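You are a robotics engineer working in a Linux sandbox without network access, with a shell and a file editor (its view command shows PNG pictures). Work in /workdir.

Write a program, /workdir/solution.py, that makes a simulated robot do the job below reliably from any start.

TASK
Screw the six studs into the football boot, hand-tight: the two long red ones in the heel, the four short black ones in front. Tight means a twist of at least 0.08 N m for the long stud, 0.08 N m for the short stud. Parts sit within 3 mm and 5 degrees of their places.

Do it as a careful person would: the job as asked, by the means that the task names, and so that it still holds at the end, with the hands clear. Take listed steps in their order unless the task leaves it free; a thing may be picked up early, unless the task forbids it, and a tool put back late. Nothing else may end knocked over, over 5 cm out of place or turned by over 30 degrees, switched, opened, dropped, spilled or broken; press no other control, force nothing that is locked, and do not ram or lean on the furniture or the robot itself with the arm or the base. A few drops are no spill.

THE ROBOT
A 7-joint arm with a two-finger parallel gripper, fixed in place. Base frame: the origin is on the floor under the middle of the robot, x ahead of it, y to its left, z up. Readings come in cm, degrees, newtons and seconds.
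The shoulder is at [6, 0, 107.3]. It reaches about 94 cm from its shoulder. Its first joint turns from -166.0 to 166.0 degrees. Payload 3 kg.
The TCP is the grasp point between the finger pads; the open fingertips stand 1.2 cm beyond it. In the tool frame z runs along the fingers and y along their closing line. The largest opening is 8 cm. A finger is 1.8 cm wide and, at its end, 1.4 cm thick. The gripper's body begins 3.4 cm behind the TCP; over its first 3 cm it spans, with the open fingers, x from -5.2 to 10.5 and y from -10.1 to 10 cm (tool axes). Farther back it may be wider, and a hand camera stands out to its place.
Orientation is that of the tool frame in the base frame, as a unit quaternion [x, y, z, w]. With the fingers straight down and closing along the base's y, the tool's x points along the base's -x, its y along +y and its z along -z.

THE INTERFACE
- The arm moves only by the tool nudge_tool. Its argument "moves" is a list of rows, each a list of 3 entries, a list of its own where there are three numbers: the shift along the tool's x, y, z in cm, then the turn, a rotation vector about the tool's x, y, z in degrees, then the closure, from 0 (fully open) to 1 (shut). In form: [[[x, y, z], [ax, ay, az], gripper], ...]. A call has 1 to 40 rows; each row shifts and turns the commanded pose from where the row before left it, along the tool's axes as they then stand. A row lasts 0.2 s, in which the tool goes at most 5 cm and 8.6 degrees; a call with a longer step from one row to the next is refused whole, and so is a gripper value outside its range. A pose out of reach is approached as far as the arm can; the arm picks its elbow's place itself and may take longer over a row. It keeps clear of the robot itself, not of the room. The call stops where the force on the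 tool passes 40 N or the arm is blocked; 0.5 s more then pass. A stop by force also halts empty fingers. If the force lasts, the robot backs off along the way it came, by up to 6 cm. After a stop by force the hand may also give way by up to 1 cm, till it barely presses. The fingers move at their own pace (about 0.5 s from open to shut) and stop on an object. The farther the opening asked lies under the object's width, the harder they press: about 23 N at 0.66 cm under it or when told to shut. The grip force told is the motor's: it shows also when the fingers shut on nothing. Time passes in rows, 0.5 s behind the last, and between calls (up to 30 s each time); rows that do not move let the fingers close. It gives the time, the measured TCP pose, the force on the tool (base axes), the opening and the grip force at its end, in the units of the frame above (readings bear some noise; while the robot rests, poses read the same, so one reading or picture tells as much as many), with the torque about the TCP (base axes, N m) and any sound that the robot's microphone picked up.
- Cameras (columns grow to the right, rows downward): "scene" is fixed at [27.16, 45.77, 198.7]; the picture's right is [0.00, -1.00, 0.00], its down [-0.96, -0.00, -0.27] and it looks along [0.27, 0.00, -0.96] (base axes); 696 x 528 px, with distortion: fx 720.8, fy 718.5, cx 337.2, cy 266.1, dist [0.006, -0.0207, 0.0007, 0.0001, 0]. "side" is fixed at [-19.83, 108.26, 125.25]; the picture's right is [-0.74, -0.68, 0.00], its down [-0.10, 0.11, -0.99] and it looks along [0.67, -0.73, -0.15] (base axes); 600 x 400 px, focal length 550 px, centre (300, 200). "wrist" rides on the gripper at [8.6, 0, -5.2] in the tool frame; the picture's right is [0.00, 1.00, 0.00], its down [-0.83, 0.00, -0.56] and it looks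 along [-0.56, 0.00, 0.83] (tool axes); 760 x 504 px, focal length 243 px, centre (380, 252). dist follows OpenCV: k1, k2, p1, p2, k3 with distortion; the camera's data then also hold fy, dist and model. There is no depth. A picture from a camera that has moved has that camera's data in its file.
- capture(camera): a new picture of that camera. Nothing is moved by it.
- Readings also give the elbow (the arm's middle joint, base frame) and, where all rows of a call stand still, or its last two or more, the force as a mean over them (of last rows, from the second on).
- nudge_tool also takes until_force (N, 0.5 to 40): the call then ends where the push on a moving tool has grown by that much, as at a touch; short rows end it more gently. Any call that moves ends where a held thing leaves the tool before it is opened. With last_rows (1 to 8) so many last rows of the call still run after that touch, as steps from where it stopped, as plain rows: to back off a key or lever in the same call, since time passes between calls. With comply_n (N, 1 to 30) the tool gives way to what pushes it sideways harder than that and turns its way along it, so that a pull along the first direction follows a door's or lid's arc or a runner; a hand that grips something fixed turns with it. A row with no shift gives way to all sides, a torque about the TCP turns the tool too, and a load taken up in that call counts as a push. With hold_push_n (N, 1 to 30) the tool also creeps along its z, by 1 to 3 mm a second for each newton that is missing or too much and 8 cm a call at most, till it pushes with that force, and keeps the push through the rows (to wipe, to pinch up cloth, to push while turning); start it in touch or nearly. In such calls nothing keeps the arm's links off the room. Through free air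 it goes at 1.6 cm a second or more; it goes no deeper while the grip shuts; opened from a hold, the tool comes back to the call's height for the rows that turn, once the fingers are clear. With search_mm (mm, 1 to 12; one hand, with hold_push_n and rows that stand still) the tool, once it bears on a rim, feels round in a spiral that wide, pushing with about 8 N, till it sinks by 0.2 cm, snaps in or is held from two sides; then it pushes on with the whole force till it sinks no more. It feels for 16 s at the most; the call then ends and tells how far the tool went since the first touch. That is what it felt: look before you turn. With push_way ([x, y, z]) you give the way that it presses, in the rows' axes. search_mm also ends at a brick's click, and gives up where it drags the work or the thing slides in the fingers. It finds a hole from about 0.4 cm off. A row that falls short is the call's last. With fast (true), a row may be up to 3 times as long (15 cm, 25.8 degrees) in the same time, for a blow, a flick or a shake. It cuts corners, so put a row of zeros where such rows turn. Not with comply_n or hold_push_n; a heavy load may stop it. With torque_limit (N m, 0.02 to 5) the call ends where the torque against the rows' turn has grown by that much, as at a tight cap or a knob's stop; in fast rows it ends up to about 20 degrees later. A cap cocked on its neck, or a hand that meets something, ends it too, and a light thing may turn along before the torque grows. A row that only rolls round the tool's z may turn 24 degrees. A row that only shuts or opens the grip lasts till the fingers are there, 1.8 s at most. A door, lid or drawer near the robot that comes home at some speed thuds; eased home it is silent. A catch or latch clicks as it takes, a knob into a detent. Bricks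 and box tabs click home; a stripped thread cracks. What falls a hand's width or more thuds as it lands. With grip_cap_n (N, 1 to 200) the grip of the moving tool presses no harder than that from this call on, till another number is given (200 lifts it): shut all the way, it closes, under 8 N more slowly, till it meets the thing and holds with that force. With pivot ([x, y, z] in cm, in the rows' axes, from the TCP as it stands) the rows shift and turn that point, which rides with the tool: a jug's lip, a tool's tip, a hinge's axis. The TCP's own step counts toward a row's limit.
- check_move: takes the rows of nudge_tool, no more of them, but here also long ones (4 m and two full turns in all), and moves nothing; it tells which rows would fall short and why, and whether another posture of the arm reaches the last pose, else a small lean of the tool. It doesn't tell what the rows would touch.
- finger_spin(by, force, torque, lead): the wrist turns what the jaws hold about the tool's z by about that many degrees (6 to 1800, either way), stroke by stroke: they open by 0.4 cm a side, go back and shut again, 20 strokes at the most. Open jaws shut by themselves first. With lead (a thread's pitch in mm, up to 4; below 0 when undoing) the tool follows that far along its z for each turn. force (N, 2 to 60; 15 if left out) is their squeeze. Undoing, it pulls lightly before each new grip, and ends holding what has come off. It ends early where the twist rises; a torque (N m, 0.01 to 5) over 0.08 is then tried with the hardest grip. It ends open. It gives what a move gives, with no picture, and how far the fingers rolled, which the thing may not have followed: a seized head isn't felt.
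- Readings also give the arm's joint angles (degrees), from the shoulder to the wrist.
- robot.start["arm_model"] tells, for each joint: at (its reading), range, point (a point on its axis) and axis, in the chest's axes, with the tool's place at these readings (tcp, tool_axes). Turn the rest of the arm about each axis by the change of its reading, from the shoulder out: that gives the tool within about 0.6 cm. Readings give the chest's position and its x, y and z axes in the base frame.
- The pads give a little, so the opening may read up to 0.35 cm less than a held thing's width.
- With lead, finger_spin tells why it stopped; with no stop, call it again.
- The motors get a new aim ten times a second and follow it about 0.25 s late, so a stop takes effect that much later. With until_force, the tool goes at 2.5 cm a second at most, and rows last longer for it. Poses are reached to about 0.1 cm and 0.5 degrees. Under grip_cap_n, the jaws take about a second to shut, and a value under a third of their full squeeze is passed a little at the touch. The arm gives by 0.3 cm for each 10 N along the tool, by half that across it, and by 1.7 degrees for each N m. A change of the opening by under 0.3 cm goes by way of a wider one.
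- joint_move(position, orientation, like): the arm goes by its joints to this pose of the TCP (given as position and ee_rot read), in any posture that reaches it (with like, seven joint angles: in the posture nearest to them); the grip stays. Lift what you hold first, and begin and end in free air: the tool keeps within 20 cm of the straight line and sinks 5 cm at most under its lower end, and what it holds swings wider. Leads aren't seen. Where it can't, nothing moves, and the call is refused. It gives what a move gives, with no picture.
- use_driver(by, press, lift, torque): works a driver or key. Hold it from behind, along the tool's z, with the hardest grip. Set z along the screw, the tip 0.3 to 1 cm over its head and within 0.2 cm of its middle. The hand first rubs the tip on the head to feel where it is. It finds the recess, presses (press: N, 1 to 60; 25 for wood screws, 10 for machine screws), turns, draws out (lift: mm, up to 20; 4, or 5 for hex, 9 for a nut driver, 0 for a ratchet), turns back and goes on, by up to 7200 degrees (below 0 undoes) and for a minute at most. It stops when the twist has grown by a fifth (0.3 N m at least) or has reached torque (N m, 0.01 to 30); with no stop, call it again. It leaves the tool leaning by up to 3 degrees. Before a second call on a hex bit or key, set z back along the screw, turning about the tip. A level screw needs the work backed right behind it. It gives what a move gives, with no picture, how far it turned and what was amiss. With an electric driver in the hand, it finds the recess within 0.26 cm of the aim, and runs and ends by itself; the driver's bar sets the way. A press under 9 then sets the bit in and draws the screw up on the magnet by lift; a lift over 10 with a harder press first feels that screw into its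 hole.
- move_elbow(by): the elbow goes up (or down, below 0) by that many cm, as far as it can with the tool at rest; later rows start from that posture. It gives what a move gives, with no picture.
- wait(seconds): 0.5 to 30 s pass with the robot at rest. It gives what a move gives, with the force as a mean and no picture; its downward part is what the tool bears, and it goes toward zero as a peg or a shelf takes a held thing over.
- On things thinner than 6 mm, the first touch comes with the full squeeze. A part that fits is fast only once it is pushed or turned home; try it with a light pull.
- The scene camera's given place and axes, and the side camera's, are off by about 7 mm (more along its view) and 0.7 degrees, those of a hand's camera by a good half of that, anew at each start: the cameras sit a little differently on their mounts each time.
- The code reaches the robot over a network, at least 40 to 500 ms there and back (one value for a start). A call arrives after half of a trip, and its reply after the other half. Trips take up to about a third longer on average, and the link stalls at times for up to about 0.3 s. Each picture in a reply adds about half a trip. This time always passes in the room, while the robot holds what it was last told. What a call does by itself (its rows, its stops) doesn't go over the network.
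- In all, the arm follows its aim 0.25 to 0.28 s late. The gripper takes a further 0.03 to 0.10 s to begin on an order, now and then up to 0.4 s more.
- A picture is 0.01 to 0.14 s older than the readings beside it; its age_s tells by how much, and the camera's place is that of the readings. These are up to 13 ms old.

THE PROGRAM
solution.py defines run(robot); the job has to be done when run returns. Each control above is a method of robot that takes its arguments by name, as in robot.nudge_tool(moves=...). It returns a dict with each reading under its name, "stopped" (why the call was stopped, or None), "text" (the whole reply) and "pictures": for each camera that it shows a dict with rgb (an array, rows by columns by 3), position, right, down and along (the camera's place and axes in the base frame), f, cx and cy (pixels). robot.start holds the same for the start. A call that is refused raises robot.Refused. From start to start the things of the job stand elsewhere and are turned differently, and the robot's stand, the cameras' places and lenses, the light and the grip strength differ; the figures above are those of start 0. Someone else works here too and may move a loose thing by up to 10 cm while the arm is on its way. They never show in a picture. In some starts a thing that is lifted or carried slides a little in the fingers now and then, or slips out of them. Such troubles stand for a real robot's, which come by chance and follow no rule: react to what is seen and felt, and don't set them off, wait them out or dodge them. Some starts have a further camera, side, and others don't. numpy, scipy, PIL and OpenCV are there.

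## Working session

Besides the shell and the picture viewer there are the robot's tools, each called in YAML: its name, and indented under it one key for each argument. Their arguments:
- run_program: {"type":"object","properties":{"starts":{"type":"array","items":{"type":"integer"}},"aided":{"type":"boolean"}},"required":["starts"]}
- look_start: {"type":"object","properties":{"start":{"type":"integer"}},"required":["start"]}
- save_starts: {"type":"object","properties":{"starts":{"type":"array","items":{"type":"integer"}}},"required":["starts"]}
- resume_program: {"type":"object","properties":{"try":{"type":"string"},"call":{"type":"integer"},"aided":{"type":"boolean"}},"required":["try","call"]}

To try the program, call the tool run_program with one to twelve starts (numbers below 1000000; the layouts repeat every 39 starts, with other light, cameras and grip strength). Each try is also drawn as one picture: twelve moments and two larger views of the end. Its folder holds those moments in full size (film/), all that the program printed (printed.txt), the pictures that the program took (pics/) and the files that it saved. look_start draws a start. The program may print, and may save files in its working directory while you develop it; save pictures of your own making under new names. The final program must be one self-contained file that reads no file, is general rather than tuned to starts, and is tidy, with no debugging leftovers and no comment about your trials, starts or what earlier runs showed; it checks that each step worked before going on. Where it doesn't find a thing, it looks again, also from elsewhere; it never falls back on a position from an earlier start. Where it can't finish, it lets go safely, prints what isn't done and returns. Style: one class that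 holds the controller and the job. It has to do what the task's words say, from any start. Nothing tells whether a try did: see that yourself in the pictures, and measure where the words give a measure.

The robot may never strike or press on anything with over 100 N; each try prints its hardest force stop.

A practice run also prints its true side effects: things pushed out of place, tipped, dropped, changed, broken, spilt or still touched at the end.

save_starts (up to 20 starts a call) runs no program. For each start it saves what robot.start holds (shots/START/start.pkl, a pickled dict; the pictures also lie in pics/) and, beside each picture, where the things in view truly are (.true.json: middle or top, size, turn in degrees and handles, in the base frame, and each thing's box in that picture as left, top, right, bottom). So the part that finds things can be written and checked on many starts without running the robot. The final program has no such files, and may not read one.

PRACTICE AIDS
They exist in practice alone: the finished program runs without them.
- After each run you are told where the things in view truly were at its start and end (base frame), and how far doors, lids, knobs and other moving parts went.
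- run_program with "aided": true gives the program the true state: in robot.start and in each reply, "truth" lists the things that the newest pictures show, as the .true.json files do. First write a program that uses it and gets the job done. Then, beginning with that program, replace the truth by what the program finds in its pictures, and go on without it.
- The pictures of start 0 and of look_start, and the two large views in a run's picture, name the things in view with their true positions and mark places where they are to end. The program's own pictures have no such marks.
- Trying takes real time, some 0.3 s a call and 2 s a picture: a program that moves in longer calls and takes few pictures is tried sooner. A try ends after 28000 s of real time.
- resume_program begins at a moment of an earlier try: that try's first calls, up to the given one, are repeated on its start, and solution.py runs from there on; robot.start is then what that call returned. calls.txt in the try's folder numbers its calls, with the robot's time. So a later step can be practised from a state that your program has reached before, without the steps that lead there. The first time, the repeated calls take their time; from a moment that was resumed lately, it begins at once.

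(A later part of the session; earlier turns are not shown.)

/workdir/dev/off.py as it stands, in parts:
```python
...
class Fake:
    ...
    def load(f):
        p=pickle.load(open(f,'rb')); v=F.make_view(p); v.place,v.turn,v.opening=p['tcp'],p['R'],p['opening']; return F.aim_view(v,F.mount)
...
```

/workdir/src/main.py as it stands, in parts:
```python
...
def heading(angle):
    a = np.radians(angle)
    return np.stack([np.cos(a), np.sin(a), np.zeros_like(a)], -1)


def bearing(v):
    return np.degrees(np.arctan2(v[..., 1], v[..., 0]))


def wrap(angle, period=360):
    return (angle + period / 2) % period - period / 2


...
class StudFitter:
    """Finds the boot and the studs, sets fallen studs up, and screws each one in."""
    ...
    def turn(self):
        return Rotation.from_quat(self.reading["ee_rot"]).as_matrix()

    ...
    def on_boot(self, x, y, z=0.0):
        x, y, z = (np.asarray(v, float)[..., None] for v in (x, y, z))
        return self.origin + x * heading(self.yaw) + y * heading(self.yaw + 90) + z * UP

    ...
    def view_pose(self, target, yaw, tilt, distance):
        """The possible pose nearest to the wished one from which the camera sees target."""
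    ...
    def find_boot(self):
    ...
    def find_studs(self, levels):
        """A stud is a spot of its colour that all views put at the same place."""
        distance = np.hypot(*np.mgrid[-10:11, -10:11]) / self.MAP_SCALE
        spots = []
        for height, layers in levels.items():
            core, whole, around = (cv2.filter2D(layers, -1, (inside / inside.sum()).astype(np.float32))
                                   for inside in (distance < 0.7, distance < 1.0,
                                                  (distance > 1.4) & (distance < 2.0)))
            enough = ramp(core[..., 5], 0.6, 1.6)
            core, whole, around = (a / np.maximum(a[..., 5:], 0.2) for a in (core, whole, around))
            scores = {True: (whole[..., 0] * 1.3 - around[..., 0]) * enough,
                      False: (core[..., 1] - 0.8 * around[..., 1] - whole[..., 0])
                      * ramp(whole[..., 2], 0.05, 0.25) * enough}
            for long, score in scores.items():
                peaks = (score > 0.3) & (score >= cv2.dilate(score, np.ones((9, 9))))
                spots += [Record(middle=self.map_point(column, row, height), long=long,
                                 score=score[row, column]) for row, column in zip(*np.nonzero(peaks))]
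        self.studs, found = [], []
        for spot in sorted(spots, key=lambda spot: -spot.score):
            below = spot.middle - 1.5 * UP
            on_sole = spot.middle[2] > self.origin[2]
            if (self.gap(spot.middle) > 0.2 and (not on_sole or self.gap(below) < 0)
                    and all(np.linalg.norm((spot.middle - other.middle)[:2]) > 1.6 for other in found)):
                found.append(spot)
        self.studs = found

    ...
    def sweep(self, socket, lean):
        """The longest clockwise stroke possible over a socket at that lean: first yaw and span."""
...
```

```bash
cd /workdir; sed -n 760,1164p src/main.py
```

```text
    def fit_pose(self, views, stud):
        """Sets the stud's pose from views of it, trying all ways in which it may rest."""
        stud.points, middle = self.stud_points(stud.long), stud.middle
        for _ in range(3):
            normal, target = 0.02 * np.eye(3), 0.02 * middle
            for crop in (self.close_up(view, middle) for view in views):
                own = (crop.kinds - crop.clutter)[..., int(stud.long)]
                m = cv2.moments((np.maximum(own, 0) * crop.clear[..., 0] * (crop.radius < 1.7) + 1e-6).astype(np.float32))
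                ray = unit(np.linalg.solve(crop.matrix, [m["m10"], m["m01"], m["m00"]]))
                across = np.eye(3) - np.outer(ray, ray)
                normal, target = normal + across, target + across @ crop.eye
            middle = np.linalg.solve(normal, target)
        if np.linalg.norm(middle - stud.middle) > 3:
            raise RuntimeError("the stud is not where it was")
        crops = [self.close_up(view, middle) for view in views]
        turns = [Rotation.from_euler("ZY", (azimuth, tilt), degrees=True).as_matrix()
                 for tilt, count in ((37, 8), (65, 10), (98, 16), (150, 8), (180, 1))
                 for azimuth in np.arange(count) * 360 / count]
        seeds = []
        for turn in sorted(turns, key=lambda t: np.sum(self.mismatch(crops, stud, middle, t) ** 2)):
            if len(seeds) < 4 and all(turn[:, 2] @ seed[:, 2] < 0.5 for seed in seeds):
                seeds.append(turn)
        shifts = 0.06 * np.eye(6)[:3]
        rough = [self.refine(crops, stud, middle, np.eye(3), shifts, exact=False, rounds=4)]
        rough += [self.refine(crops, stud, middle, turn, np.vstack([shifts, np.c_[np.zeros((2, 3)), 5 * turn.T[:2]]]),
                              exact=False, rounds=4) for turn in seeds]
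        best = self.polish(crops, stud, *rough[0][1:], upright=True)
        best, least = (0.88 * best[0], *best[1:]), min(fit[0] for fit in rough)
        for cost, middle, turn in rough[1:]:
            if cost < 1.5 * least and turn[2, 2] < 0.98:
                best = min(best, self.polish(crops, stud, middle, turn, upright=False), key=lambda fit: fit[0])
        _, stud.middle, stud.turn = best
        if min(self.likeness(crop, stud) for crop in crops) < 0.3:
            raise RuntimeError("the stud is not where it was")

    def inspect(self, stud):
        """Looks at a stud closely from two sides and finds its pose."""
        yaw, tilt, distance = combinations(np.arange(0, 360, 15), (-24, -12, 0, 12, 24), (6.5, 9, 12, 15))
        turns = attitude(yaw, tilt)
        places = stud.middle - turns[:, :, 2] * distance[:, None]
        eyes = places + turns @ (8.6, 0, -5.2)
        sights = unit(eyes - stud.middle)
        line = stud.middle + sights[:, None] * np.array([1.5, 3, 5, 7, 9, 11, 13])[:, None]
        wish = (distance / 4 + 3 * ramp(self.gap(line, stud).min(1), 1.3, 0.5)
                + abs(np.degrees(np.arccos(sights[:, 2])) - 38) / 20)
        wish[self.gap(line, stud).min(1) < 0.3] = np.inf
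        views = []
        for _ in range(2):
            cost = wish + self.rate(places, turns, self.width)
            best = cost.argmin()
            if not np.isfinite(cost[best]):
                raise RuntimeError("the stud cannot be seen from close by")
            self.travel(places[best], turns[best])
            views.append(self.look())
            wish = wish + 8 * ramp(np.degrees(np.arccos(np.clip(sights @ sights[best], -1, 1))), 55, 0)
        self.fit_pose(views, stud)
        return views

    # ------------------------------------------------------------------ picking up and setting down

    def pad_reach(self, lean):
        """How far a pad extends from its middle along a stud that it holds at that lean."""
        return abs(heading(lean)[..., :2]) @ self.PAD_HALF[::-1]

    def grip_place(self, seat, axis, turn, lean, start):
        """The TCP for pads that begin at start along the axis of a stud."""
        return seat + axis * np.asarray(start + self.pad_reach(lean))[..., None] - self.PAD_MIDDLE * turn[..., 2]

    def plan_grip(self, stud, socket):
        """Chooses how to take a stud: best on the hexagon so that it can go straight in, else so
        that it can be propped up for another grip, else anyhow."""
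        axis = stud.turn[:, 2]
        seat = stud.middle - stud.turn @ self.stud_middle(stud.long)
        flats = stud.turn[:, :2] @ heading(np.arange(0.0, 180, 60))[:, :2].T
        square = bearing(flats[:, 0]) + 30 if axis[2] > 0.97 else bearing(axis)
        yaw, tilt, on_hexagon, lift = combinations(square + np.arange(0, 360, 15), np.arange(-30, 46, 7.5),
                                                   (1, 0), np.arange(0, 0.8, 0.15))
        turns = attitude(yaw, tilt)
        local = axis @ turns
        skew = np.degrees(np.arcsin(abs(local[:, 1]).clip(0, 1)))
        lean = np.degrees(np.arctan2(local[:, 0], -local[:, 2]))
        along = unit(axis - local[:, 1:2] * turns[:, :, 1])
        places = self.grip_place(seat, along, turns, lean, np.where(on_hexagon, self.PAD_OVER_SEAT, -0.2))
        held_at = seat + along * np.where(on_hexagon, self.BODY_TOP[stud.long] - 0.15, 0.09)[:, None]
        askew = skew > 20
        places[askew], held_at[askew] = stud.middle - self.PAD_MIDDLE * turns[askew, :, 2], stud.middle
        places += turns[:, :, 1] * np.sum((stud.middle - places) * turns[:, :, 1], 1, keepdims=True)
        places += lift[:, None] * UP
        inside = np.einsum("ni,nij->nj", held_at - places, turns)[:, ::2] - (0, self.PAD_MIDDLE)
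        bite = (self.PAD_HALF - abs(inside)).min(1)
        off_flat = np.degrees(np.arccos(abs(turns[:, :, 1] @ flats).max(1).clip(0, 1)))
        leans = np.arange(-50, 51, 10)
        can_enter = np.array([self.sweep(socket, t) is not None for t in leans])
        direct = ((on_hexagon > 0) & (skew < 12) & (abs(lean) < 52)
                  & (np.interp(lean, leans, can_enter) > 0.99))
        can_prop = ~askew & (lean < self.PROPPED_TILT + 47) & (lean > -self.PROPPED_TILT - 35)
        cost = np.where(direct, abs(lean) / 25 + off_flat / 15,
                        np.where(can_prop, 6 + 2 * on_hexagon, 12 + 2 * on_hexagon + np.maximum(abs(lean) - 125, 0) / 10))
        cost += np.minimum(skew, 110 - skew) / 8 + 3 * ramp(bite, 0.4, 0.05) + abs(tilt) / 60 + lift
        cost[(bite < 0.08) | (askew & (on_hexagon > 0))] = np.inf
        best = Record(cost=np.inf)
        order = [i for i in cost.argsort() if np.isfinite(cost[i])]
        for batch in (np.array(order[i:i + 150]) for i in range(0, len(order), 150)):
            if cost[batch[0]] > best.cost:
                break
            for play, extra in ((1.2, 0), (0.65, 1.2)):
                for wide in set(askew[batch]):
                    some, opening = batch[askew[batch] == wide], play + (2.5 if wide else 1.9)
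                    total = cost[some] + extra + self.rate(places[some], turns[some], opening, stud,
                                                           -self.APPROACH * turns[some, :, 2])
                    for place, turn in stud.blocked:
                        total[(np.linalg.norm(turn_between(turn, turns[some]), axis=1) < 20)] += 5
                    if total.min() < best.cost:
                        i = some[total.argmin()]
                        best = Record(cost=total.min(), place=places[i], turn=turns[i], opening=opening,
                                      direct=direct[i], askew=askew[i])
        if not np.isfinite(best.cost):
            raise RuntimeError("there is no room to take the stud")
        return best

    def pick_up(self, stud, socket):
        """Takes a stud; tells whether it is held so that it can go into the socket."""
        self.set_fingers(6.0)
        views = self.inspect(stud)
        grip = self.plan_grip(stud, socket)
        self.set_fingers(grip.opening)
        back = -self.APPROACH * grip.turn[:, :, ][:, 2]
        self.travel(grip.place + back, grip.turn)
        views.append(self.look())
        before = Record(middle=stud.middle, turn=stud.turn)
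        crops = [self.close_up(view, stud.middle) for view in views]
        if crops[2].clear[crops[2].radius < 1].mean() > 0.5 and self.likeness(crops[2], stud) < 0.25:
            raise RuntimeError("the stud is not where it was")
        _, stud.middle, stud.turn = self.polish(crops, stud, stud.middle, stud.turn, stud.turn[2, 2] > 0.9999)
        if np.linalg.norm(stud.middle - before.middle) > 0.4:
            raise RuntimeError("the stud is not where it was")
        place = grip.place + (stud.middle - before.middle) * (1, 1, 0.5)
        self.settle(place + back, grip.turn)
        if self.glide(place, grip.turn, step=0.4, until_force=5):
            if np.linalg.norm(self.place - place) > 0.2:
                stud.blocked.append((place, grip.turn))
                self.glide(place + back)
                raise RuntimeError("something is in the fingers' way")
        else:
            self.settle(place, grip.turn, within=0.12)
        opening = self.set_fingers(0)
        self.studs.remove(stud)
        if not 1.3 < opening < 2.9:
            raise RuntimeError("the fingers did not get the stud")
        middle, turn = (stud.middle - self.place) @ self.turn, self.turn.T @ stud.turn
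        if not grip.askew:
            axis = unit(turn[:, 2] * (1, 0, 1))
            turn = np.column_stack([(0, 1, 0), np.cross(axis, (0, 1, 0)), axis])
        stud.middle, stud.turn = middle * (1, 0, 1), turn
        self.held = stud
        self.glide(self.place + 2.5 * UP, step=0.8)
        return grip.direct and opening < 1.88

    def look_in_hand(self):
        """Corrects the held stud's pose in the tool frame, in case it has slid."""
        stud, view = self.held, self.look()
        middle, turn = view.place + view.turn @ stud.middle, view.turn @ stud.turn
        if view.opening > 1.7:
            turn = turn @ rotation(30 * UP)
        across = view.turn[:, 1]
        steps = np.array([np.r_[0.05 * UP, STILL], np.r_[0.04 * np.cross(across, UP), STILL], np.r_[STILL, 2 * across]])
        crops = [self.close_up(view, middle)]
        middle = min((middle - drop * UP for drop in np.arange(-0.3, 0.91, 0.1)),
                     key=lambda m: np.sum(self.mismatch(crops, stud, m, turn, [None]) ** 2))
        _, middle, turned = self.refine(crops, stud, middle, turn, steps, rounds=5, stiffness=0.5)
        stud.middle = (middle - view.place) @ view.turn
        stud.turn = view.turn.T @ turned @ turn.T @ view.turn @ stud.turn

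    def set_down(self):
        """Puts the held stud on free counter: propped up if the hand can tilt enough for that,
        else lying, and pointing where the next grip has room."""
        stud = self.held
        rows, columns = np.nonzero(self.free_counter[::10, ::10] > 3)
        spots = self.map_point(10 * columns, 10 * rows)
        crowding = (2 * ramp(self.gap(spots + 9 * UP), 9, 3) + 3 * ramp(self.gap(spots + 4 * UP), 4, 2)
                    + 3 * ramp(self.free_counter[10 * rows, 10 * columns], 8, 3)
                    + np.linalg.norm(spots - self.place, axis=1) / 60)
        tilts = np.arange(-30, 46, 3.0)
        slants = np.degrees(np.arccos((attitude(0, tilts) @ stud.turn[:, 2])[:, 2].clip(-1, 1)))
        outcome = np.minimum(abs(slants - self.PROPPED_TILT) / 2, 6 + abs(slants - 97) / 8) + abs(tilts) / 40
        spot, yaw, choice = combinations(crowding.argsort()[:36:3], np.arange(0, 360, 20), outcome.argsort()[:4])
        if not len(spot):
            raise RuntimeError("there is no free counter")
        spot, choice = spot.astype(int), choice.astype(int)
        turns = attitude(yaw, tilts[choice])
        points = stud.middle + (stud.points - self.stud_middle(stud.long)) @ stud.turn.T
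        places = spots[spot] - (turns @ stud.middle) * (1, 1, 0)
        places[:, 2] -= (points @ turns[:, 2].T).min(0)
        next_turns = attitude(bearing(turns @ stud.turn[:, 2]), -22)
        cost = (crowding[spot] + outcome[choice]
                + self.rate(places + 0.45 * UP, turns, 3.0, approach=np.tile(2 * UP, (len(spot), 1)))
                + np.minimum(self.rate(spots[spot] + 2.5 * UP, next_turns, 3.0), 6))
        best = cost.argmin()
        if not np.isfinite(cost[best]):
            raise RuntimeError("there is no room to set the stud down")
        place, turn = places[best], turns[best]
        self.travel(place + 2 * UP, turn)
        self.glide(place + 1.0 * UP, turn, step=0.3, until_force=3)
        self.glide(place - 0.5 * UP, turn, step=0.08, until_force=2.5)
        stud.middle = self.place + self.turn @ stud.middle
        self.set_fingers(self.reading["opening"] + 1.2)
        self.glide(self.place - self.APPROACH * turn[:, 2], step=0.8)
        self.studs.insert(0, stud)

    # ------------------------------------------------------------------ screwing in

    def socket_pose(self, socket, yaw, lean, height):
        """The pose that holds a stud whose seat is that high over the socket."""
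        turn = attitude(yaw, lean)
        return self.grip_place(self.sockets[socket] + height * UP, UP, turn, lean, self.PAD_OVER_SEAT), turn

    def sweep(self, socket, lean):
        """The longest clockwise stroke possible over a socket at that lean: first yaw and span."""
        yaws = np.arange(360.0, 0, -10)
        places, turns = self.socket_pose(socket, yaws, lean, 0.1)
        held, self.held = self.held, None
        free = np.isfinite(self.rate(places, turns, 2.8, approach=np.tile(2 * UP, (len(yaws), 1))))
        self.held = held
        joints = self.postures(places, turns)[0]
        onward = free & np.roll(free, -1) & (abs(np.roll(joints, -1, 0) - joints).max(1) < 25)
        spans = [np.r_[np.roll(onward, -i), False].argmin() for i in range(len(yaws))]
        first = int(np.argmax(spans))
        return (yaws[first], 10 * spans[first]) if spans[first] > 1 else None

    def caught(self):
        """Whether the thread's mouth holds the shank from two sides; centres the hand if so."""
        start, side, stops = self.place + 0.03 * UP, self.turn[:, 1], []
        for way in (1, -1):
            if not self.glide(start + 0.4 * way * side, step=0.05, until_force=3.5):
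                self.glide(start)
                return False
            stops.append(self.place)
        return np.linalg.norm(stops[0] - stops[1]) < 0.3

    def feel_for_thread(self):
        """Slides the shank in a widening spiral until the thread's mouth holds it."""
        if self.caught():
            return True
        angles = np.sqrt(np.arange(1, 71) / 70) * 1080
        spiral = self.place + heading(angles) * (angles / 1080 * 0.7)[:, None]
        for part in np.split(spiral, [20, 45]):
            self.glide(part[0], step=0.1, until_force=3)
            if self.follow(part, [self.turn] * len(part), until_force=3) and self.caught():
                return True
        return False

    def start_thread(self, socket):
        """Sets the held stud's shank into the socket; returns the lean and the span left to turn."""
        stud, hole = self.held, self.sockets[socket]
        shank_end = -self.stud_middle(stud.long) - self.SHANK * UP

        def plan(error):
            lean = np.degrees(np.arctan2(stud.turn[0, 2], -stud.turn[2, 2])) + error
            stroke = self.sweep(socket, lean) if abs(lean) < 60 else None
            if stroke is None:
                raise RuntimeError("the stud is held too far askew")
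            turn = attitude(stroke[0], lean)
            return hole - turn @ (stud.middle + stud.turn @ shank_end), turn, lean, stroke[1]

        for error in (0, 5, -5):
            place, turn, lean, span = plan(error)
            self.travel(place + 1.8 * UP, turn)
            self.look_in_hand()
            place, turn, lean, span = plan(error)
            if np.linalg.norm(turn_between(self.turn, turn)) > 15:
                self.travel(place + 1.8 * UP, turn)
            self.settle(place + 0.8 * UP, turn)
            if self.glide(place - 0.5 * UP, turn, step=0.1, until_force=3) and self.feel_for_thread():
                self.glide(self.place - 0.5 * UP, step=0.06, until_force=3)
                return lean, span
            self.glide(self.place + 1.8 * UP, step=0.5)
        raise RuntimeError("the thread was not found")

    def turn_about(self, socket, angle, push=0.0, **options):
        """Turns the hand clockwise about the socket; returns how far it went and whether a guard ended it."""
        hole, start = self.sockets[socket], bearing(self.turn[:, 1])
        if self.turn[2, 2] < -0.9995 and np.linalg.norm((self.place - hole)[:2]) < 0.12:
            count = int(abs(angle) / 23.5) + 1
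            rows = [(push * UP, STILL)] * (push > 0) + [(STILL, angle / count * UP)] * count
            stopped = self.nudge(rows, **options)
        else:
            count = int(abs(angle) / 8.3) + 1
            part = np.arange(1, count + 1)[:, None] / count
            spins = rotation(-angle * part * UP)
            sink = push + part * angle / 360 * self.PITCH * (push > 0)
            stopped = self.follow(hole + spins @ (self.place - hole) - sink * UP, spins @ self.turn, **options)
        return (start - bearing(self.turn[:, 1]) + 15 * np.sign(angle)) % (360 * np.sign(angle)) - 15 * np.sign(angle), stopped

    def tighten(self, socket, lean, span):
        """Turns the stud in, stroke by stroke, until the wrist feels it tight."""
        turned, _ = self.turn_about(socket, min(span, 180), push=0.08, torque_limit=self.TIGHT_TORQUE)
        strokes = {t: self.sweep(socket, t) for t in (0, -10, 10, -17, 17, -24, 24, -31, 31)}
        lean = max(strokes, key=lambda t: (strokes[t] or (0, -99))[1] - 1.5 * abs(t))
        first, span = strokes[lean] or (0, 0)
        if span < 70:
            raise RuntimeError("there is no room to turn the stud")
        rise = 0.0
        while turned < 3000:
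            height = max(self.SHANK - max(turned - 200, 0) / 360 * self.PITCH, 0) + rise
            flat = bearing(self.turn[:, 1]) + 90 + 30 * (self.reading["opening"] > 1.72)
            late = (first - flat + 3) % 60 - 3
            place, turn = self.socket_pose(socket, first - late, lean, height)
            self.set_fingers(2.8)
            if np.linalg.norm(self.turn[:, 2] - turn[:, 2]) < 0.03 and not lean:
                now, then = self.postures(np.array([self.place, place]), np.array([self.turn, turn]))[0][:, 6]
                self.turn_about(socket, then - now)
            elif abs(np.degrees(np.arcsin(self.turn[2, 0])) - lean) < 2:
                self.turn_about(socket, -((first - late - bearing(self.turn[:, 1]) - 90) % 360))
            else:
                self.glide(self.place + 2 * UP, step=0.8)
                self.travel(place + 2 * UP, turn)
                self.settle(place + 2 * UP, turn)
                self.glide(place, turn, step=0.4, until_force=5)
            self.settle(place, turn)
            opening = self.set_fingers(0)
            if opening < 1.3:
                raise RuntimeError("the stud is gone from the socket")
            if opening > 1.88:
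                rise += 0.15
                if rise > 0.7:
                    raise RuntimeError("the stud does not go in")
                continue
            angle, stopped = self.turn_about(socket, span - late, push=0.08, torque_limit=self.TIGHT_TORQUE)
            turned += angle
            if stopped:
                self.nudge([(STILL, STILL)] * 3)
                twist = self.reading["moment"][2]
                if abs(twist) > 0.11:
                    return turned, twist
        raise RuntimeError("the stud does not get tight")

    def is_seated(self, socket):
        """Looks whether the socket's stud is there with its flange on the sole."""
        long = socket < 2
        stud = Record(long=long, points=self.stud_points(long))
        middle = self.sockets[socket] + self.stud_middle(long)
        crops = [self.close_up(self.look(), middle)]
        flat = rotation(bearing(self.turn[:, 1]) * UP)
        _, stud.middle, stud.turn = min(
            (self.refine(crops, stud, middle + height * UP, flat, np.array([np.r_[0.04 * UP, STILL], np.r_[STILL, 3 * UP]]))
             for height in (0, 0.25, 0.5)), key=lambda fit: fit[0])
        return self.likeness(crops[0], stud) > 0.3 and stud.middle[2] - middle[2] < 0.22

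    # ------------------------------------------------------------------ the job

    def fill(self, socket):
        """One go at a socket: it either gets its stud, or a stud is brought into a better pose."""
        studs = [stud for stud in self.studs if stud.long == (socket < 2)]
        if not studs:
            raise RuntimeError("no stud of that kind is in sight")
        stud = studs[0]
        stud.blocked = getattr(stud, "blocked", [])
        if not self.pick_up(stud, socket):
            self.set_down()
            return
        turned, twist = self.tighten(socket, *self.start_thread(socket))
        self.set_fingers(3.5)
        self.glide(self.place + 2 * UP, step=0.8)
        self.done.add(socket)
        if not self.is_seated(socket):
            print("NOT SEATED")
        print(f"The {self.SOCKET_NAMES[socket]} stud is tight at {abs(twist):.2f} N m after {turned / 360:.1f} turns.")

    def let_go(self):
        """Frees the hand without dropping anything, and lifts it."""
        if self.held:
            self.set_down()
        else:
            self.set_fingers(max(self.reading["opening"], 3.0))
            self.glide(self.place + 2.5 * UP, step=0.8)

    def work(self):
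        self.find_boot()
        self.survey(self.measure_boot() + self.look_around())
        for socket in range(6):
            setbacks = 0
            for _ in range(12):
                try:
                    self.fill(socket)
                except RuntimeError as trouble:
                    print(f"At the {self.SOCKET_NAMES[socket]} socket:", trouble)
                    setbacks += 1
                    self.let_go()
                    self.survey(self.look_around(thorough=setbacks > 1))
                if socket in self.done or setbacks > 3:
                    break

    def run(self):
        try:
            self.work()
            self.travel(*self.view_pose(self.on_boot(9, -3), self.yaw - 90, 0, 26))
        except (RuntimeError, self.robot.Refused) as trouble:
            print("Stopped:", trouble)
        missing = [name for k, name in enumerate(self.SOCKET_NAMES) if k not in self.done]
        print("Not done: " + ", ".join(missing) + "." if missing else "All six studs are in and tight.")


def run(robot):
    StudFitter(robot).run()
```

```bash
cd /workdir; cat dev/off.py; cat dev/t1.py; cat dev/mont.py; cat shots/0/*.true.json 2>/dev/null | head -c 1500; ls shots/0 shots/0/*
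```

```text
"""offline helpers"""
import sys,pickle,glob,time,numpy as np,cv2
sys.path[:0]=['/workdir/src','/workdir/dev']
from main import *
from mont import mont
class Fake:
    class Refused(Exception): pass
    def __init__(s,start): s.start=start
def old(s):
    info=pickle.load(open(f'/workdir/runs/007_start{s}/info.pkl','rb')); F=StudFitter(Fake(info['start'])); F.find_boot()
    def load(f):
        p=pickle.load(open(f,'rb')); v=F.make_view(p); v.place,v.turn,v.opening=p['tcp'],p['R'],p['opening']; return F.aim_view(v,F.mount)
    V=[load(f) for f in sorted(glob.glob(f'/workdir/runs/007_start{s}/x*_cal.pkl'))]
    F.match_boot(V[0]); ok=F.calibrate(V)
    return F,info,V,[load(f) for f in sorted(glob.glob(f'/workdir/runs/007_start{s}/x*_stud.pkl'))],ok
def inboot(F,p): d=np.asarray(p)-F.origin; return np.array([d@heading(F.yaw),d@heading(F.yaw+90),d[2]+F.SOLE_HEIGHT])
from off import *
for s in (13,37,30,28,21):
    F,info,V,S,ok=old(s); t=time.time(); F.survey(V+S[::3]); 
    print(s,ok,F.mount.round(2),'card',inboot(F,F.card[0]).round(1),round(wrap(bearing(F.card[1])-F.yaw-90)),'rack',F.rack[0].round(1),round(F.rack[1]),round(time.time()-t,1))
    T=info['studs']
    print('   ',[(int(x.long),round(float(x.score),2),round(float(min(np.linalg.norm(x.middle-t['centre']) for t in T)),1)) for x in F.studs],len(T))
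    st=[t for t in T if t['foot_top_z'][0]<=90.9 or t is T[3]]
    for k,t in enumerate(st):
        x=Record(middle=np.array(t['centre'])+[.3,-.2,.3],long=t['name'][0]=='l'); t0=time.time()
        try: F.fit_pose(S[3*k:3*k+3],x)
        except RuntimeError as e: print('     ',e)
        c=x.middle+x.turn[:,2]*((2.45 if x.long else 1.95)/2-.55-F.stud_middle(x.long)[2])
        print('     ',t['name'][0],t['tilt'],(c-t['centre']).round(2),np.degrees(np.arccos(min(1,x.turn[2,2]))).round(),wrap(bearing(x.turn[:,0])-t['yaw']-30,60).round(),[round(float(F.likeness(F.close_up(v,x.middle),x)),2) for v in S[3*k:3*k+3]],round(time.time()-t0,1))
import sys,cv2,numpy as np
def mont(files,out,cols=2,scale=1.0,crop=None):
    ims=[]
    for f in files:
        im=cv2.imread(f) if isinstance(f,str) else f
        if crop: im=im[crop[1]:crop[3],crop[0]:crop[2]]
        im=cv2.resize(im,None,fx=scale,fy=scale,interpolation=cv2.INTER_CUBIC if scale>1 else cv2.INTER_AREA)
        if isinstance(f,str): cv2.putText(im,f.split('/')[-1][:-4],(4,16),0,0.5,(0,255,255),1)
        ims.append(im)
    H=max(i.shape[0] for i in ims); W=max(i.shape[1] for i in ims)
    ims=[cv2.copyMakeBorder(i,0,H-i.shape[0]+2,0,W-i.shape[1]+2,cv2.BORDER_CONSTANT) for i in ims]
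    while len(ims)%cols: ims.append(ims[0]*0)
    cv2.imwrite(out,np.vstack([np.hstack(ims[i:i+cols]) for i in range(0,len(ims),cols)]))
if __name__=='__main__':
    out,cols,scale,crop=sys.argv[1:5]
    mont(sys.argv[5:],out,int(cols),float(scale),None if crop=='-' else list(map(int,crop.split(','))))
shots/0/start.pkl

shots/0:
pics
start.pkl

shots/0/pics:
000_scene.json
000_scene.png
000_scene.true.json
000_side.json
000_side.png
000_side.true.json
000_wrist.json
000_wrist.png
000_wrist.true.json
```

```bash
cd /workdir; python3 - <<'E'
import re
s=open('src/main.py').read()
s=s.replace("peaks = (score > 0.3)","peaks = (score > 0.55)").replace("grip.turn[:, :, ][:, 2]","grip.turn[:, 2]")
open('src/main.py','w').write(s)
E
cat > dev/t2.py <<'E'
from off import *
B=pickle.load(open('/workdir/tmp/boots_true.pkl','rb'))
for s in range(39):
    st=pickle.load(open(f'/workdir/shots/{s}/start.pkl','rb')); F=StudFitter(Fake(st)); t=time.time(); F.find_boot()
    e=F.origin-B[s][0]
    F.origin=np.array(B[s][0]); F.origin[2]=100.78; F.yaw=np.degrees(B[s][1]); F.sockets=F.on_boot(*F.SOCKETS.T); F.card=F.on_boot(0,5.5),heading(F.yaw+90)
    out=[]
    for w in [(9,-3,0,0,0,26),(6, 0, 0, -90, 10, 20), (6, 0, 0, -45, -20, 19), (9, 0, 0, 0, 22, 17),(12, 0, 0, 45, -20, 19), (12, 0, 0, 90, 10, 20),(27, -6, -10, 20, 12, 27), (9, -9, -10, 0, 15, 27), (-11, -5, -10, -20, 12, 27)]:
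        try:
            p,R=F.view_pose(F.on_boot(*w[:3]),F.yaw-90+w[3],w[4],w[5]); out.append(int(wrap(bearing(R[:,1])+90-(F.yaw-90+w[3]))))
        except RuntimeError as x: out.append('X')
    t1=time.time()
    sw=[]
    for k in range(6):
        strokes={t:F.sweep(k,t) for t in (0,-10,10,-17,17,-24,24,-31,31)}
        lean=max(strokes,key=lambda t:(strokes[t] or (0,-99))[1]-1.5*abs(t)); sw.append((lean,int((strokes[lean] or (0,0))[1])))
    print(s,e.round(0),out,sw,round(t1-t,1),round(time.time()-t1,1))
E
cd dev; python3 t2.py
```

```text
0 [ 1. -1.  1.] [0, 15, 0, 0, 0, 0, 0, 0, 0] [(0, 290), (0, 290), (0, 290), (-10, 140), (0, 290), (0, 290)] 0.9 2.3
1 [-0.  0. -0.] [0, 0, 0, 0, 0, 0, 0, 0, 0] [(0, 290), (0, 290), (0, 290), (-10, 150), (0, 290), (0, 290)] 0.5 2.2
2 [ 0. -1.  1.] [0, 0, 0, 0, 0, 0, 0, 0, 0] [(0, 290), (0, 290), (0, 290), (-17, 160), (0, 290), (0, 290)] 0.5 2.8
3 [-0. -1. -0.] [0, 0, 0, 0, 0, 0, 0, 0, 0] [(0, 290), (0, 290), (0, 290), (-10, 150), (0, 290), (0, 290)] 0.5 2.9
4 [ 0. -0. -1.] [0, 15, 0, 0, 0, 0, 0, 0, 0] [(0, 290), (0, 290), (0, 290), (-10, 140), (0, 290), (0, 290)] 0.5 3.7
5 [-0. -0. -0.] [0, 0, 0, 0, 0, 0, 0, 0, 0] [(0, 290), (0, 290), (0, 290), (-10, 150), (0, 290), (0, 290)] 0.8 2.5
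6 [ 0.  1. -1.] [0, 0, 0, 0, 0, 0, 0, 0, 0] [(0, 290), (0, 290), (0, 290), (-17, 160), (0, 290), (0, 290)] 0.5 2.0
7 [ 1.  0. -0.] [0, 0, 0, 0, 0, 0, 0, 0, 0] [(0, 290), (-10, 130), (0, 290), (-10, 150), (0, 290), (0, 290)] 0.8 2.2
8 [ 1. -1. -1.] [0, 0, 0, 0, 0, 0, 0, 0, 0] [(0, 290), (0, 290), (0, 290), (-17, 160), (0, 290), (0, 290)] 0.5 2.4
9 [-0. -0.  0.] [0, 0, 0, 0, 0, 0, 0, 0, 0] [(0, 290), (0, 290), (0, 290), (-17, 160), (0, 290), (0, 290)] 0.5 2.8
10 [-1.  0. -0.] [0, 15, 0, 0, 0, 0, 0, 0, 0] [(0, 290), (0, 290), (0, 290), (-10, 140), (0, 290), (0, 290)] 0.4 2.0
11 [ 1. -0. -1.] [0, 15, 0, 0, 0, 0, 0, 0, 0] [(0, 290), (0, 290), (0, 290), (-10, 140), (0, 290), (0, 290)] 0.4 2.5
12 [-1.  0. -0.] [0, 15, 0, 0, 0, 0, 0, 0, 0] [(0, 290), (0, 290), (0, 290), (-10, 140), (0, 290), (0, 290)] 0.5 3.5
13 [-0.  1.  0.] [0, 0, 0, 0, 0, 0, 0, 0, 0] [(0, 290), (0, 290), (0, 290), (-17, 160), (0, 290), (0, 290)] 0.5 2.1
14 [-1. -0.  1.] [0, 0, 0, 0, 0, 0, 0, 0, 0] [(0, 290), (0, 290), (0, 290), (-10, 150), (0, 290), (0, 290)] 0.5 2.0
15 [-0. -0.  1.] [0, 0, 0, 0, 0, 0, 0, 0, 0] [(0, 290), (0, 290), (0, 290), (-10, 150), (0, 290), (0, 290)] 0.5 2.4
16 [0. 0. 1.] [0, 15, 0, 0, 0, 0, 0, 0, 0] [(0, 290), (0, 290), (0, 290), (-10, 150), (0, 290), (0, 290)] 0.5 2.3
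17 [-0. -1. -0.] [0, 15, 0, 0, 0, 0, 0, 0, 0] [(0, 290), (0, 290), (0, 290), (-10, 140), (0, 290), (0, 290)] 0.7 2.8
18 [-1. -1.  2.] [0, 15, 0, 0, 0, 0, 0, 0, 0] [(0, 290), (-10, 130), (0, 290), (-10, 150), (0, 290), (0, 290)] 0.6 2.3
19 [-0. -0.  1.] [0, 15, 0, 0, 0, 0, 0, 0, 0] [(0, 290), (0, 290), (0, 290), (-10, 150), (0, 290), (0, 290)] 0.4 2.0
20 [ 0. -0.  1.] [0, 0, 0, 14, 0, 0, -30, 0, 0] [(0, 290), (0, 290), (0, 290), (-10, 140), (0, 290), (-10, 100)] 0.4 2.1
21 [-0.  1. -0.] [0, 0, 0, 14, 0, 0, -30, 0, 0] [(0, 290), (0, 290), (0, 290), (-10, 140), (0, 290), (-10, 100)] 0.4 2.1
22 [-1. -0.  1.] [0, 15, 0, 0, 0, 0, 0, 0, 0] [(0, 290), (0, 290), (0, 290), (-10, 140), (0, 290), (0, 290)] 0.6 2.4
23 [-0.  1. -0.] [0, 15, 0, 0, 0, 0, 0, 0, 0] [(0, 290), (0, 290), (0, 290), (-10, 140), (0, 290), (0, 290)] 0.5 2.1
24 [-0.  2. -2.] [0, 0, 0, 0, 0, 0, -15, 0, 0] [(0, 290), (0, 290), (0, 290), (-10, 140), (0, 290), (-10, 120)] 0.4 2.0
25 [ 0. -0. -1.] [0, 15, 0, 0, 0, 0, 0, 0, 0] [(0, 290), (0, 290), (0, 290), (-10, 150), (0, 290), (0, 290)] 0.5 2.1
26 [-1.  1. -0.] [0, 15, 0, 0, 0, 0, 0, 0, 0] [(0, 290), (0, 290), (0, 290), (-10, 140), (0, 290), (0, 290)] 0.6 2.2
27 [-0.  0.  1.] [0, 0, 0, 0, 0, 0, 0, 0, 0] [(0, 290), (0, 290), (0, 290), (-10, 140), (0, 290), (-10, 150)] 0.4 2.0
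28 [-0. -0. -0.] [0, 30, 0, 0, 0, 0, 0, 0, 0] [(0, 290), (0, 290), (0, 290), (0, 120), (0, 290), (0, 290)] 0.4 2.0
29 [-1.  0.  1.] [0, -15, 0, 0, 0, 0, 0, 0, 0] [(0, 290), (0, 290), (0, 290), (-10, 110), (0, 290), (-24, 120)] 0.5 2.2
30 [ 0.  0. -1.] [0, 15, 0, 0, 0, 0, 0, 0, 0] [(0, 290), (0, 290), (0, 290), (-10, 140), (0, 290), (0, 290)] 0.5 2.6
31 [-2. -1. -1.] [0, 0, 0, 0, 0, 0, 0, 0, 0] [(0, 290), (0, 290), (0, 290), (-10, 150), (0, 290), (0, 290)] 0.5 2.5
32 [ 1. -0.  1.] [0, 15, 0, 0, 0, 0, 0, 0, 0] [(0, 290), (0, 290), (0, 290), (-10, 150), (0, 290), (0, 290)] 0.6 2.8
33 [-0. -1.  0.] [0, 0, 0, 0, 0, 0, 0, 0, 0] [(-17, 150), (-24, 100), (0, 290), (-10, 120), (0, 290), (0, 290)] 0.4 2.2
34 [ 0. -1. -0.] [0, 15, 0, 0, 0, 0, 0, 0, 0] [(0, 290), (0, 290), (0, 290), (-10, 150), (0, 290), (0, 290)] 0.4 2.0
35 [ 0. -0. -0.] [0, 15, 0, 0, 0, 0, 0, 0, 0] [(0, 290), (0, 290), (0, 290), (-10, 150), (0, 290), (0, 290)] 0.5 2.1
36 [-1.  1.  1.] [0, 0, 0, 0, 0, 0, 0, 0, 0] [(0, 290), (0, 290), (0, 290), (-10, 150), (0, 290), (0, 290)] 0.4 2.1
37 [-0. -1.  0.] [0, 15, 0, 0, 0, 0, 0, 0, 0] [(0, 290), (0, 290), (0, 290), (-10, 140), (0, 290), (0, 290)] 0.4 2.0
38 [-0.  0. -2.] [0, 0, 0, 0, 0, 0, 0, 0, 0] [(0, 290), (0, 290), (0, 290), (-10, 150), (0, 290), (0, 290)] 0.4 2.0
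```

```bash
cd /workdir; cat > dev/dbg.py <<'E'


# ======================= development wrapper =======================
import sys, pickle, traceback, time
class Spy:
    def __init__(s, r):
        s.r = r; s.Refused = r.Refused; s.start = r.start; s.n = 0; s.clock = 0
    def __getattr__(s, name):
        f = getattr(s.r, name)
        def g(**k):
            s.n += 1
            try: o = f(**k)
            except s.Refused as e:
                print(f'   #{s.n} {name} REFUSED {str(e)[:150]}'); raise
            if name == 'capture':
                if 'truth' in o: s.truth = o['truth']
                return o
            s.clock = o.get('clock', 0)
            R = Rotation.from_quat(o['ee_rot']).as_matrix()
            opt = {a: b for a, b in k.items() if a not in ('moves', 'grip_cap_n', 'position', 'like', 'orientation')}
            print(f"   #{s.n} t{s.clock:.0f} {name[:5]} r{len(k.get('moves', []))} {opt or ''} p{np.round(o['position'], 2).tolist()} y{wrap(bearing(R[:, 1]) + 90):.0f} l{np.degrees(np.arcsin(R[2, 0])):.1f} F{o['ft_force']} M{o['moment'][2]} o{o['opening']} q3 {o['joint angles'][2]:.0f} q7 {o['joint angles'][6]:.0f}",
                  (o['stopped'] or '')[:110], ('SOUND ' + str(o['sound'])) if o.get('sound') else '')
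            return o
        return g
def show(x):
    if isinstance(x, Record):
        d = x.__dict__
        if 'middle' in d:
            t = f" tilt{np.degrees(np.arccos(np.clip(d['turn'][2, 2], -1, 1))):.0f} az{bearing(d['turn'][:, 2]):.0f} hex{wrap(bearing(d['turn'][:, 0]), 60):.0f}" if 'turn' in d else f" s{d.get('score', 0):.2f}"
            return f"<{'L' if d.get('long') else 'S'} {np.round(d['middle'], 2).tolist()}{t}>"
        if 'rgb' in d: return '<view>'
        return str({k: (f"y{wrap(bearing(v[:, 1]) + 90):.0f} l{np.degrees(np.arcsin(v[2, 0])):.0f}" if k == 'turn' else show(v)) for k, v in d.items()})
    if isinstance(x, (list, tuple)): return '[' + ','.join(show(v) for v in x[:8]) + ']'
    if isinstance(x, (np.ndarray, float, np.floating)): return str(np.round(x, 2).tolist())[:60]
    return str(x)
def traced(name):
    f = getattr(StudFitter, name)
    def g(self, *a, **k):
        t0 = time.process_time()
        if name in LOUD: print(f'> {name} {show(a)} #{self.robot.n}')
        if name in ('fit_pose', 'survey'):
            state = {k: v for k, v in self.__dict__.items() if k != 'robot'}
            state['reading'] = {k: v for k, v in self.reading.items() if k != 'pictures'}
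            pickle.dump((state, [slim(v) for v in a[0]], a[1:]), open(f'x{self.robot.n:04d}_{name}.pkl', 'wb'))
        try: o = f(self, *a, **k)
        except RuntimeError as e:
            print(f'! {name} {e}'); raise
        extra = ''
        if name == 'survey': extra = show(self.studs) + ' rack ' + show(self.rack[:2]) + ' card ' + show((self.card[0] - self.origin) @ self.card[1])
        if name == 'calibrate': extra = show(self.mount) + show(self.origin) + show(self.yaw)
        if name == 'fit_pose': extra = show(a[1])
        if name == 'look_in_hand': extra = show(self.held.middle) + ' axis ' + show(self.held.turn[:, 2])
        print(f'< {name} {show(o)} {extra} cpu{time.process_time() - t0:.1f}')
        return o
    setattr(StudFitter, name, g)
def slim(v):
    d = dict(v.__dict__); d['rgb'] = d['rgb'].astype(np.uint8); d.pop('redness'); d.pop('blueness'); return d
LOUD = 'fill pick_up set_down start_thread tighten let_go look_around feel_for_thread'.split()
for _n in LOUD + 'calibrate survey fit_pose plan_grip look_in_hand caught is_seated'.split():
    if hasattr(StudFitter, _n): traced(_n)
_look = StudFitter.look
def look(self):
    v = _look(self)
    who = sys._getframe(1).f_code.co_name
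    if who not in ('look_at', 'measure_boot', 'inspect'):
        state = dict(held=self.held, studs=self.studs, sockets=self.sockets, origin=self.origin, yaw=self.yaw)
        pickle.dump((state, slim(v)), open(f'x{self.robot.n:04d}_{who}.pkl', 'wb'))
    return v
StudFitter.look = look
def run(robot):
    keep = sys.stdout
    sys.stdout = open('log.txt', 'w', buffering=1)
    spy = Spy(robot); F = StudFitter(spy)
    try:
        DEV(F) if 'DEV' in globals() else F.run()
    except Exception:
        traceback.print_exc(file=sys.stdout); keep.write(traceback.format_exc()[-500:])
    sys.stdout = keep
    print('done', sorted(F.done), 'calls', spy.n, 'clock', spy.clock)
E
cat > dev/mk.sh <<'E'
#!/bin/bash
cd /workdir; cat src/main.py dev/dbg.py "$@" > solution.py; python3 -m py_compile solution.py && echo built
E
chmod +x dev/mk.sh; dev/mk.sh
```

```text
built
```

run_program:
  starts: [0,1,2]

```text
start 0: the program ran to its end; ended at 988 s after 505 calls; force stops 0; side effects: none; picture: runs/012_start0/film.png
truly, at the start (base frame, cm): long stud middle [55.3, 50.1, 92.3], turned -96.0 degrees; long stud middle [53.1, 19.9, 91.2], turned -24.0 degrees; short stud middle [55.9, 55.0, 92.0], turned -96.0 degrees; short stud middle [54.8, 45.1, 92.0], turned -96.0 degrees; short stud middle [54.3, 40.1, 92.0], turned -96.0 degrees; short stud middle [53.7, 35.2, 92.0], turned -96.0 degrees
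truly, at the end (base frame, cm): long stud middle [63.1, 44.3, 101.5], turned 155.0 degrees; long stud middle [67.6, 44.3, 101.5], turned 172.0 degrees; short stud middle [67.8, 26.2, 101.2], turned -6.0 degrees; short stud middle [68.3, 31.9, 101.2], turned 160.0 degrees; short stud middle [62.4, 26.2, 101.2], turned 100.0 degrees; short stud middle [62.5, 31.9, 101.2], turned 99.0 degrees; stud block middle [54.6, 42.7, 90.8], turned -96.0 degrees; leaflet middle [81.7, 55.1, 103.3], turned -86.0 degrees; soap dispenser pump middle [96.6, 21.8, 105.8], slid to -0.0 (shut 0.0, open 1.3)
truly, parts that move: soap dispenser pump slides from 0 (shut) to 13 (open) mm: -0 at the start, -0 to -0 on the way, -0 at the end; right shoe cupboard door turns from 0 (shut) to 108 (open) degrees: 0 at the start, 0 to 0 on the way, 0 at the end
done [0, 1, 2, 3, 4, 5] calls 505 clock 987.6

start 1: the program ran to its end; ended at 968 s after 456 calls; force stops 0; side effects: none; picture: runs/012_start1/film.png
truly, at the start (base frame, cm): long stud middle [54.9, 34.3, 92.3], turned -40.0 degrees; long stud middle [70.1, 21.4, 92.3], turned -40.0 degrees; short stud middle [52.3, 50.5, 91.0], turned 69.0 degrees; short stud middle [58.7, 31.1, 92.0], turned -40.0 degrees; short stud middle [62.5, 27.8, 92.0], turned -40.0 degrees; short stud middle [66.3, 24.6, 92.0], turned -40.0 degrees
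truly, at the end (base frame, cm): long stud middle [62.4, 47.4, 101.5], turned 173.0 degrees; long stud middle [59.2, 44.2, 101.5], turned 111.0 degrees; short stud middle [75.4, 34.7, 101.2], turned -164.0 degrees; short stud middle [71.6, 30.9, 101.2], turned 160.0 degrees; short stud middle [71.6, 39.1, 101.2], turned 159.0 degrees; short stud middle [67.5, 35.0, 101.2], turned 102.0 degrees; stud block middle [60.6, 29.4, 90.8], turned -40.0 degrees; leaflet middle [72.0, 68.2, 103.3], turned -32.0 degrees; soap dispenser pump middle [98.8, 52.0, 105.8], slid to -0.0 (shut 0.0, open 1.3)
truly, parts that move: soap dispenser pump slides from 0 (shut) to 13 (open) mm: -0 at the start, -0 to -0 on the way, -0 at the end; right shoe cupboard door turns from 0 (shut) to 108 (open) degrees: 0 at the start, 0 to 0 on the way, 0 at the end
done [0, 1, 2, 3, 4, 5] calls 456 clock 967.7

start 2: the program ran to its end; ended at 1183 s after 595 calls; force stops 0; side effects: none; picture: runs/012_start2/film.png
truly, at the start (base frame, cm): long stud middle [33.2, 45.7, 92.3], turned -6.0 degrees; long stud middle [53.2, 43.7, 92.3], turned -6.0 degrees; short stud middle [15.8, 55.3, 91.0], turned 79.0 degrees; short stud middle [38.2, 45.2, 92.0], turned -6.0 degrees; short stud middle [43.2, 44.7, 92.0], turned -6.0 degrees; short stud middle [48.2, 44.2, 92.0], turned -6.0 degrees; stud block middle [40.7, 44.9, 90.8], turned -6.0 degrees; leaflet middle [23.5, 77.8, 103.3], turned 13.0 degrees
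truly, at the end (base frame, cm): long stud middle [30.7, 57.6, 101.5], turned 141.0 degrees; long stud middle [30.7, 53.1, 101.5], turned 141.0 degrees; short stud middle [43.0, 58.3, 101.2], turned -170.0 degrees; short stud middle [48.8, 57.8, 101.2], turned 120.0 degrees; short stud middle [48.8, 52.4, 101.2], turned 95.0 degrees; short stud middle [43.0, 52.5, 101.2], turned 120.0 degrees; stud block middle [40.6, 44.9, 90.8], turned -6.0 degrees; leaflet middle [23.5, 77.8, 103.3], turned 13.0 degrees; soap dispenser pump middle [53.2, 86.6, 105.8], slid to -0.0 (shut 0.0, open 1.3)
truly, parts that move: soap dispenser pump slides from 0 (shut) to 13 (open) mm: -0 at the start, -0 to -0 on the way, -0 at the end; right shoe cupboard door turns from 0 (shut) to 108 (open) degrees: 0 at the start, 0 to 0 on the way, 0 at the end; left shoe cupboard door turns from 0 (shut) to 108 (open) degrees: 0 at the start, 0 to 0 on the way, 0 at the end
done [0, 1, 2, 3, 4, 5] calls 595 clock 1183.3
```

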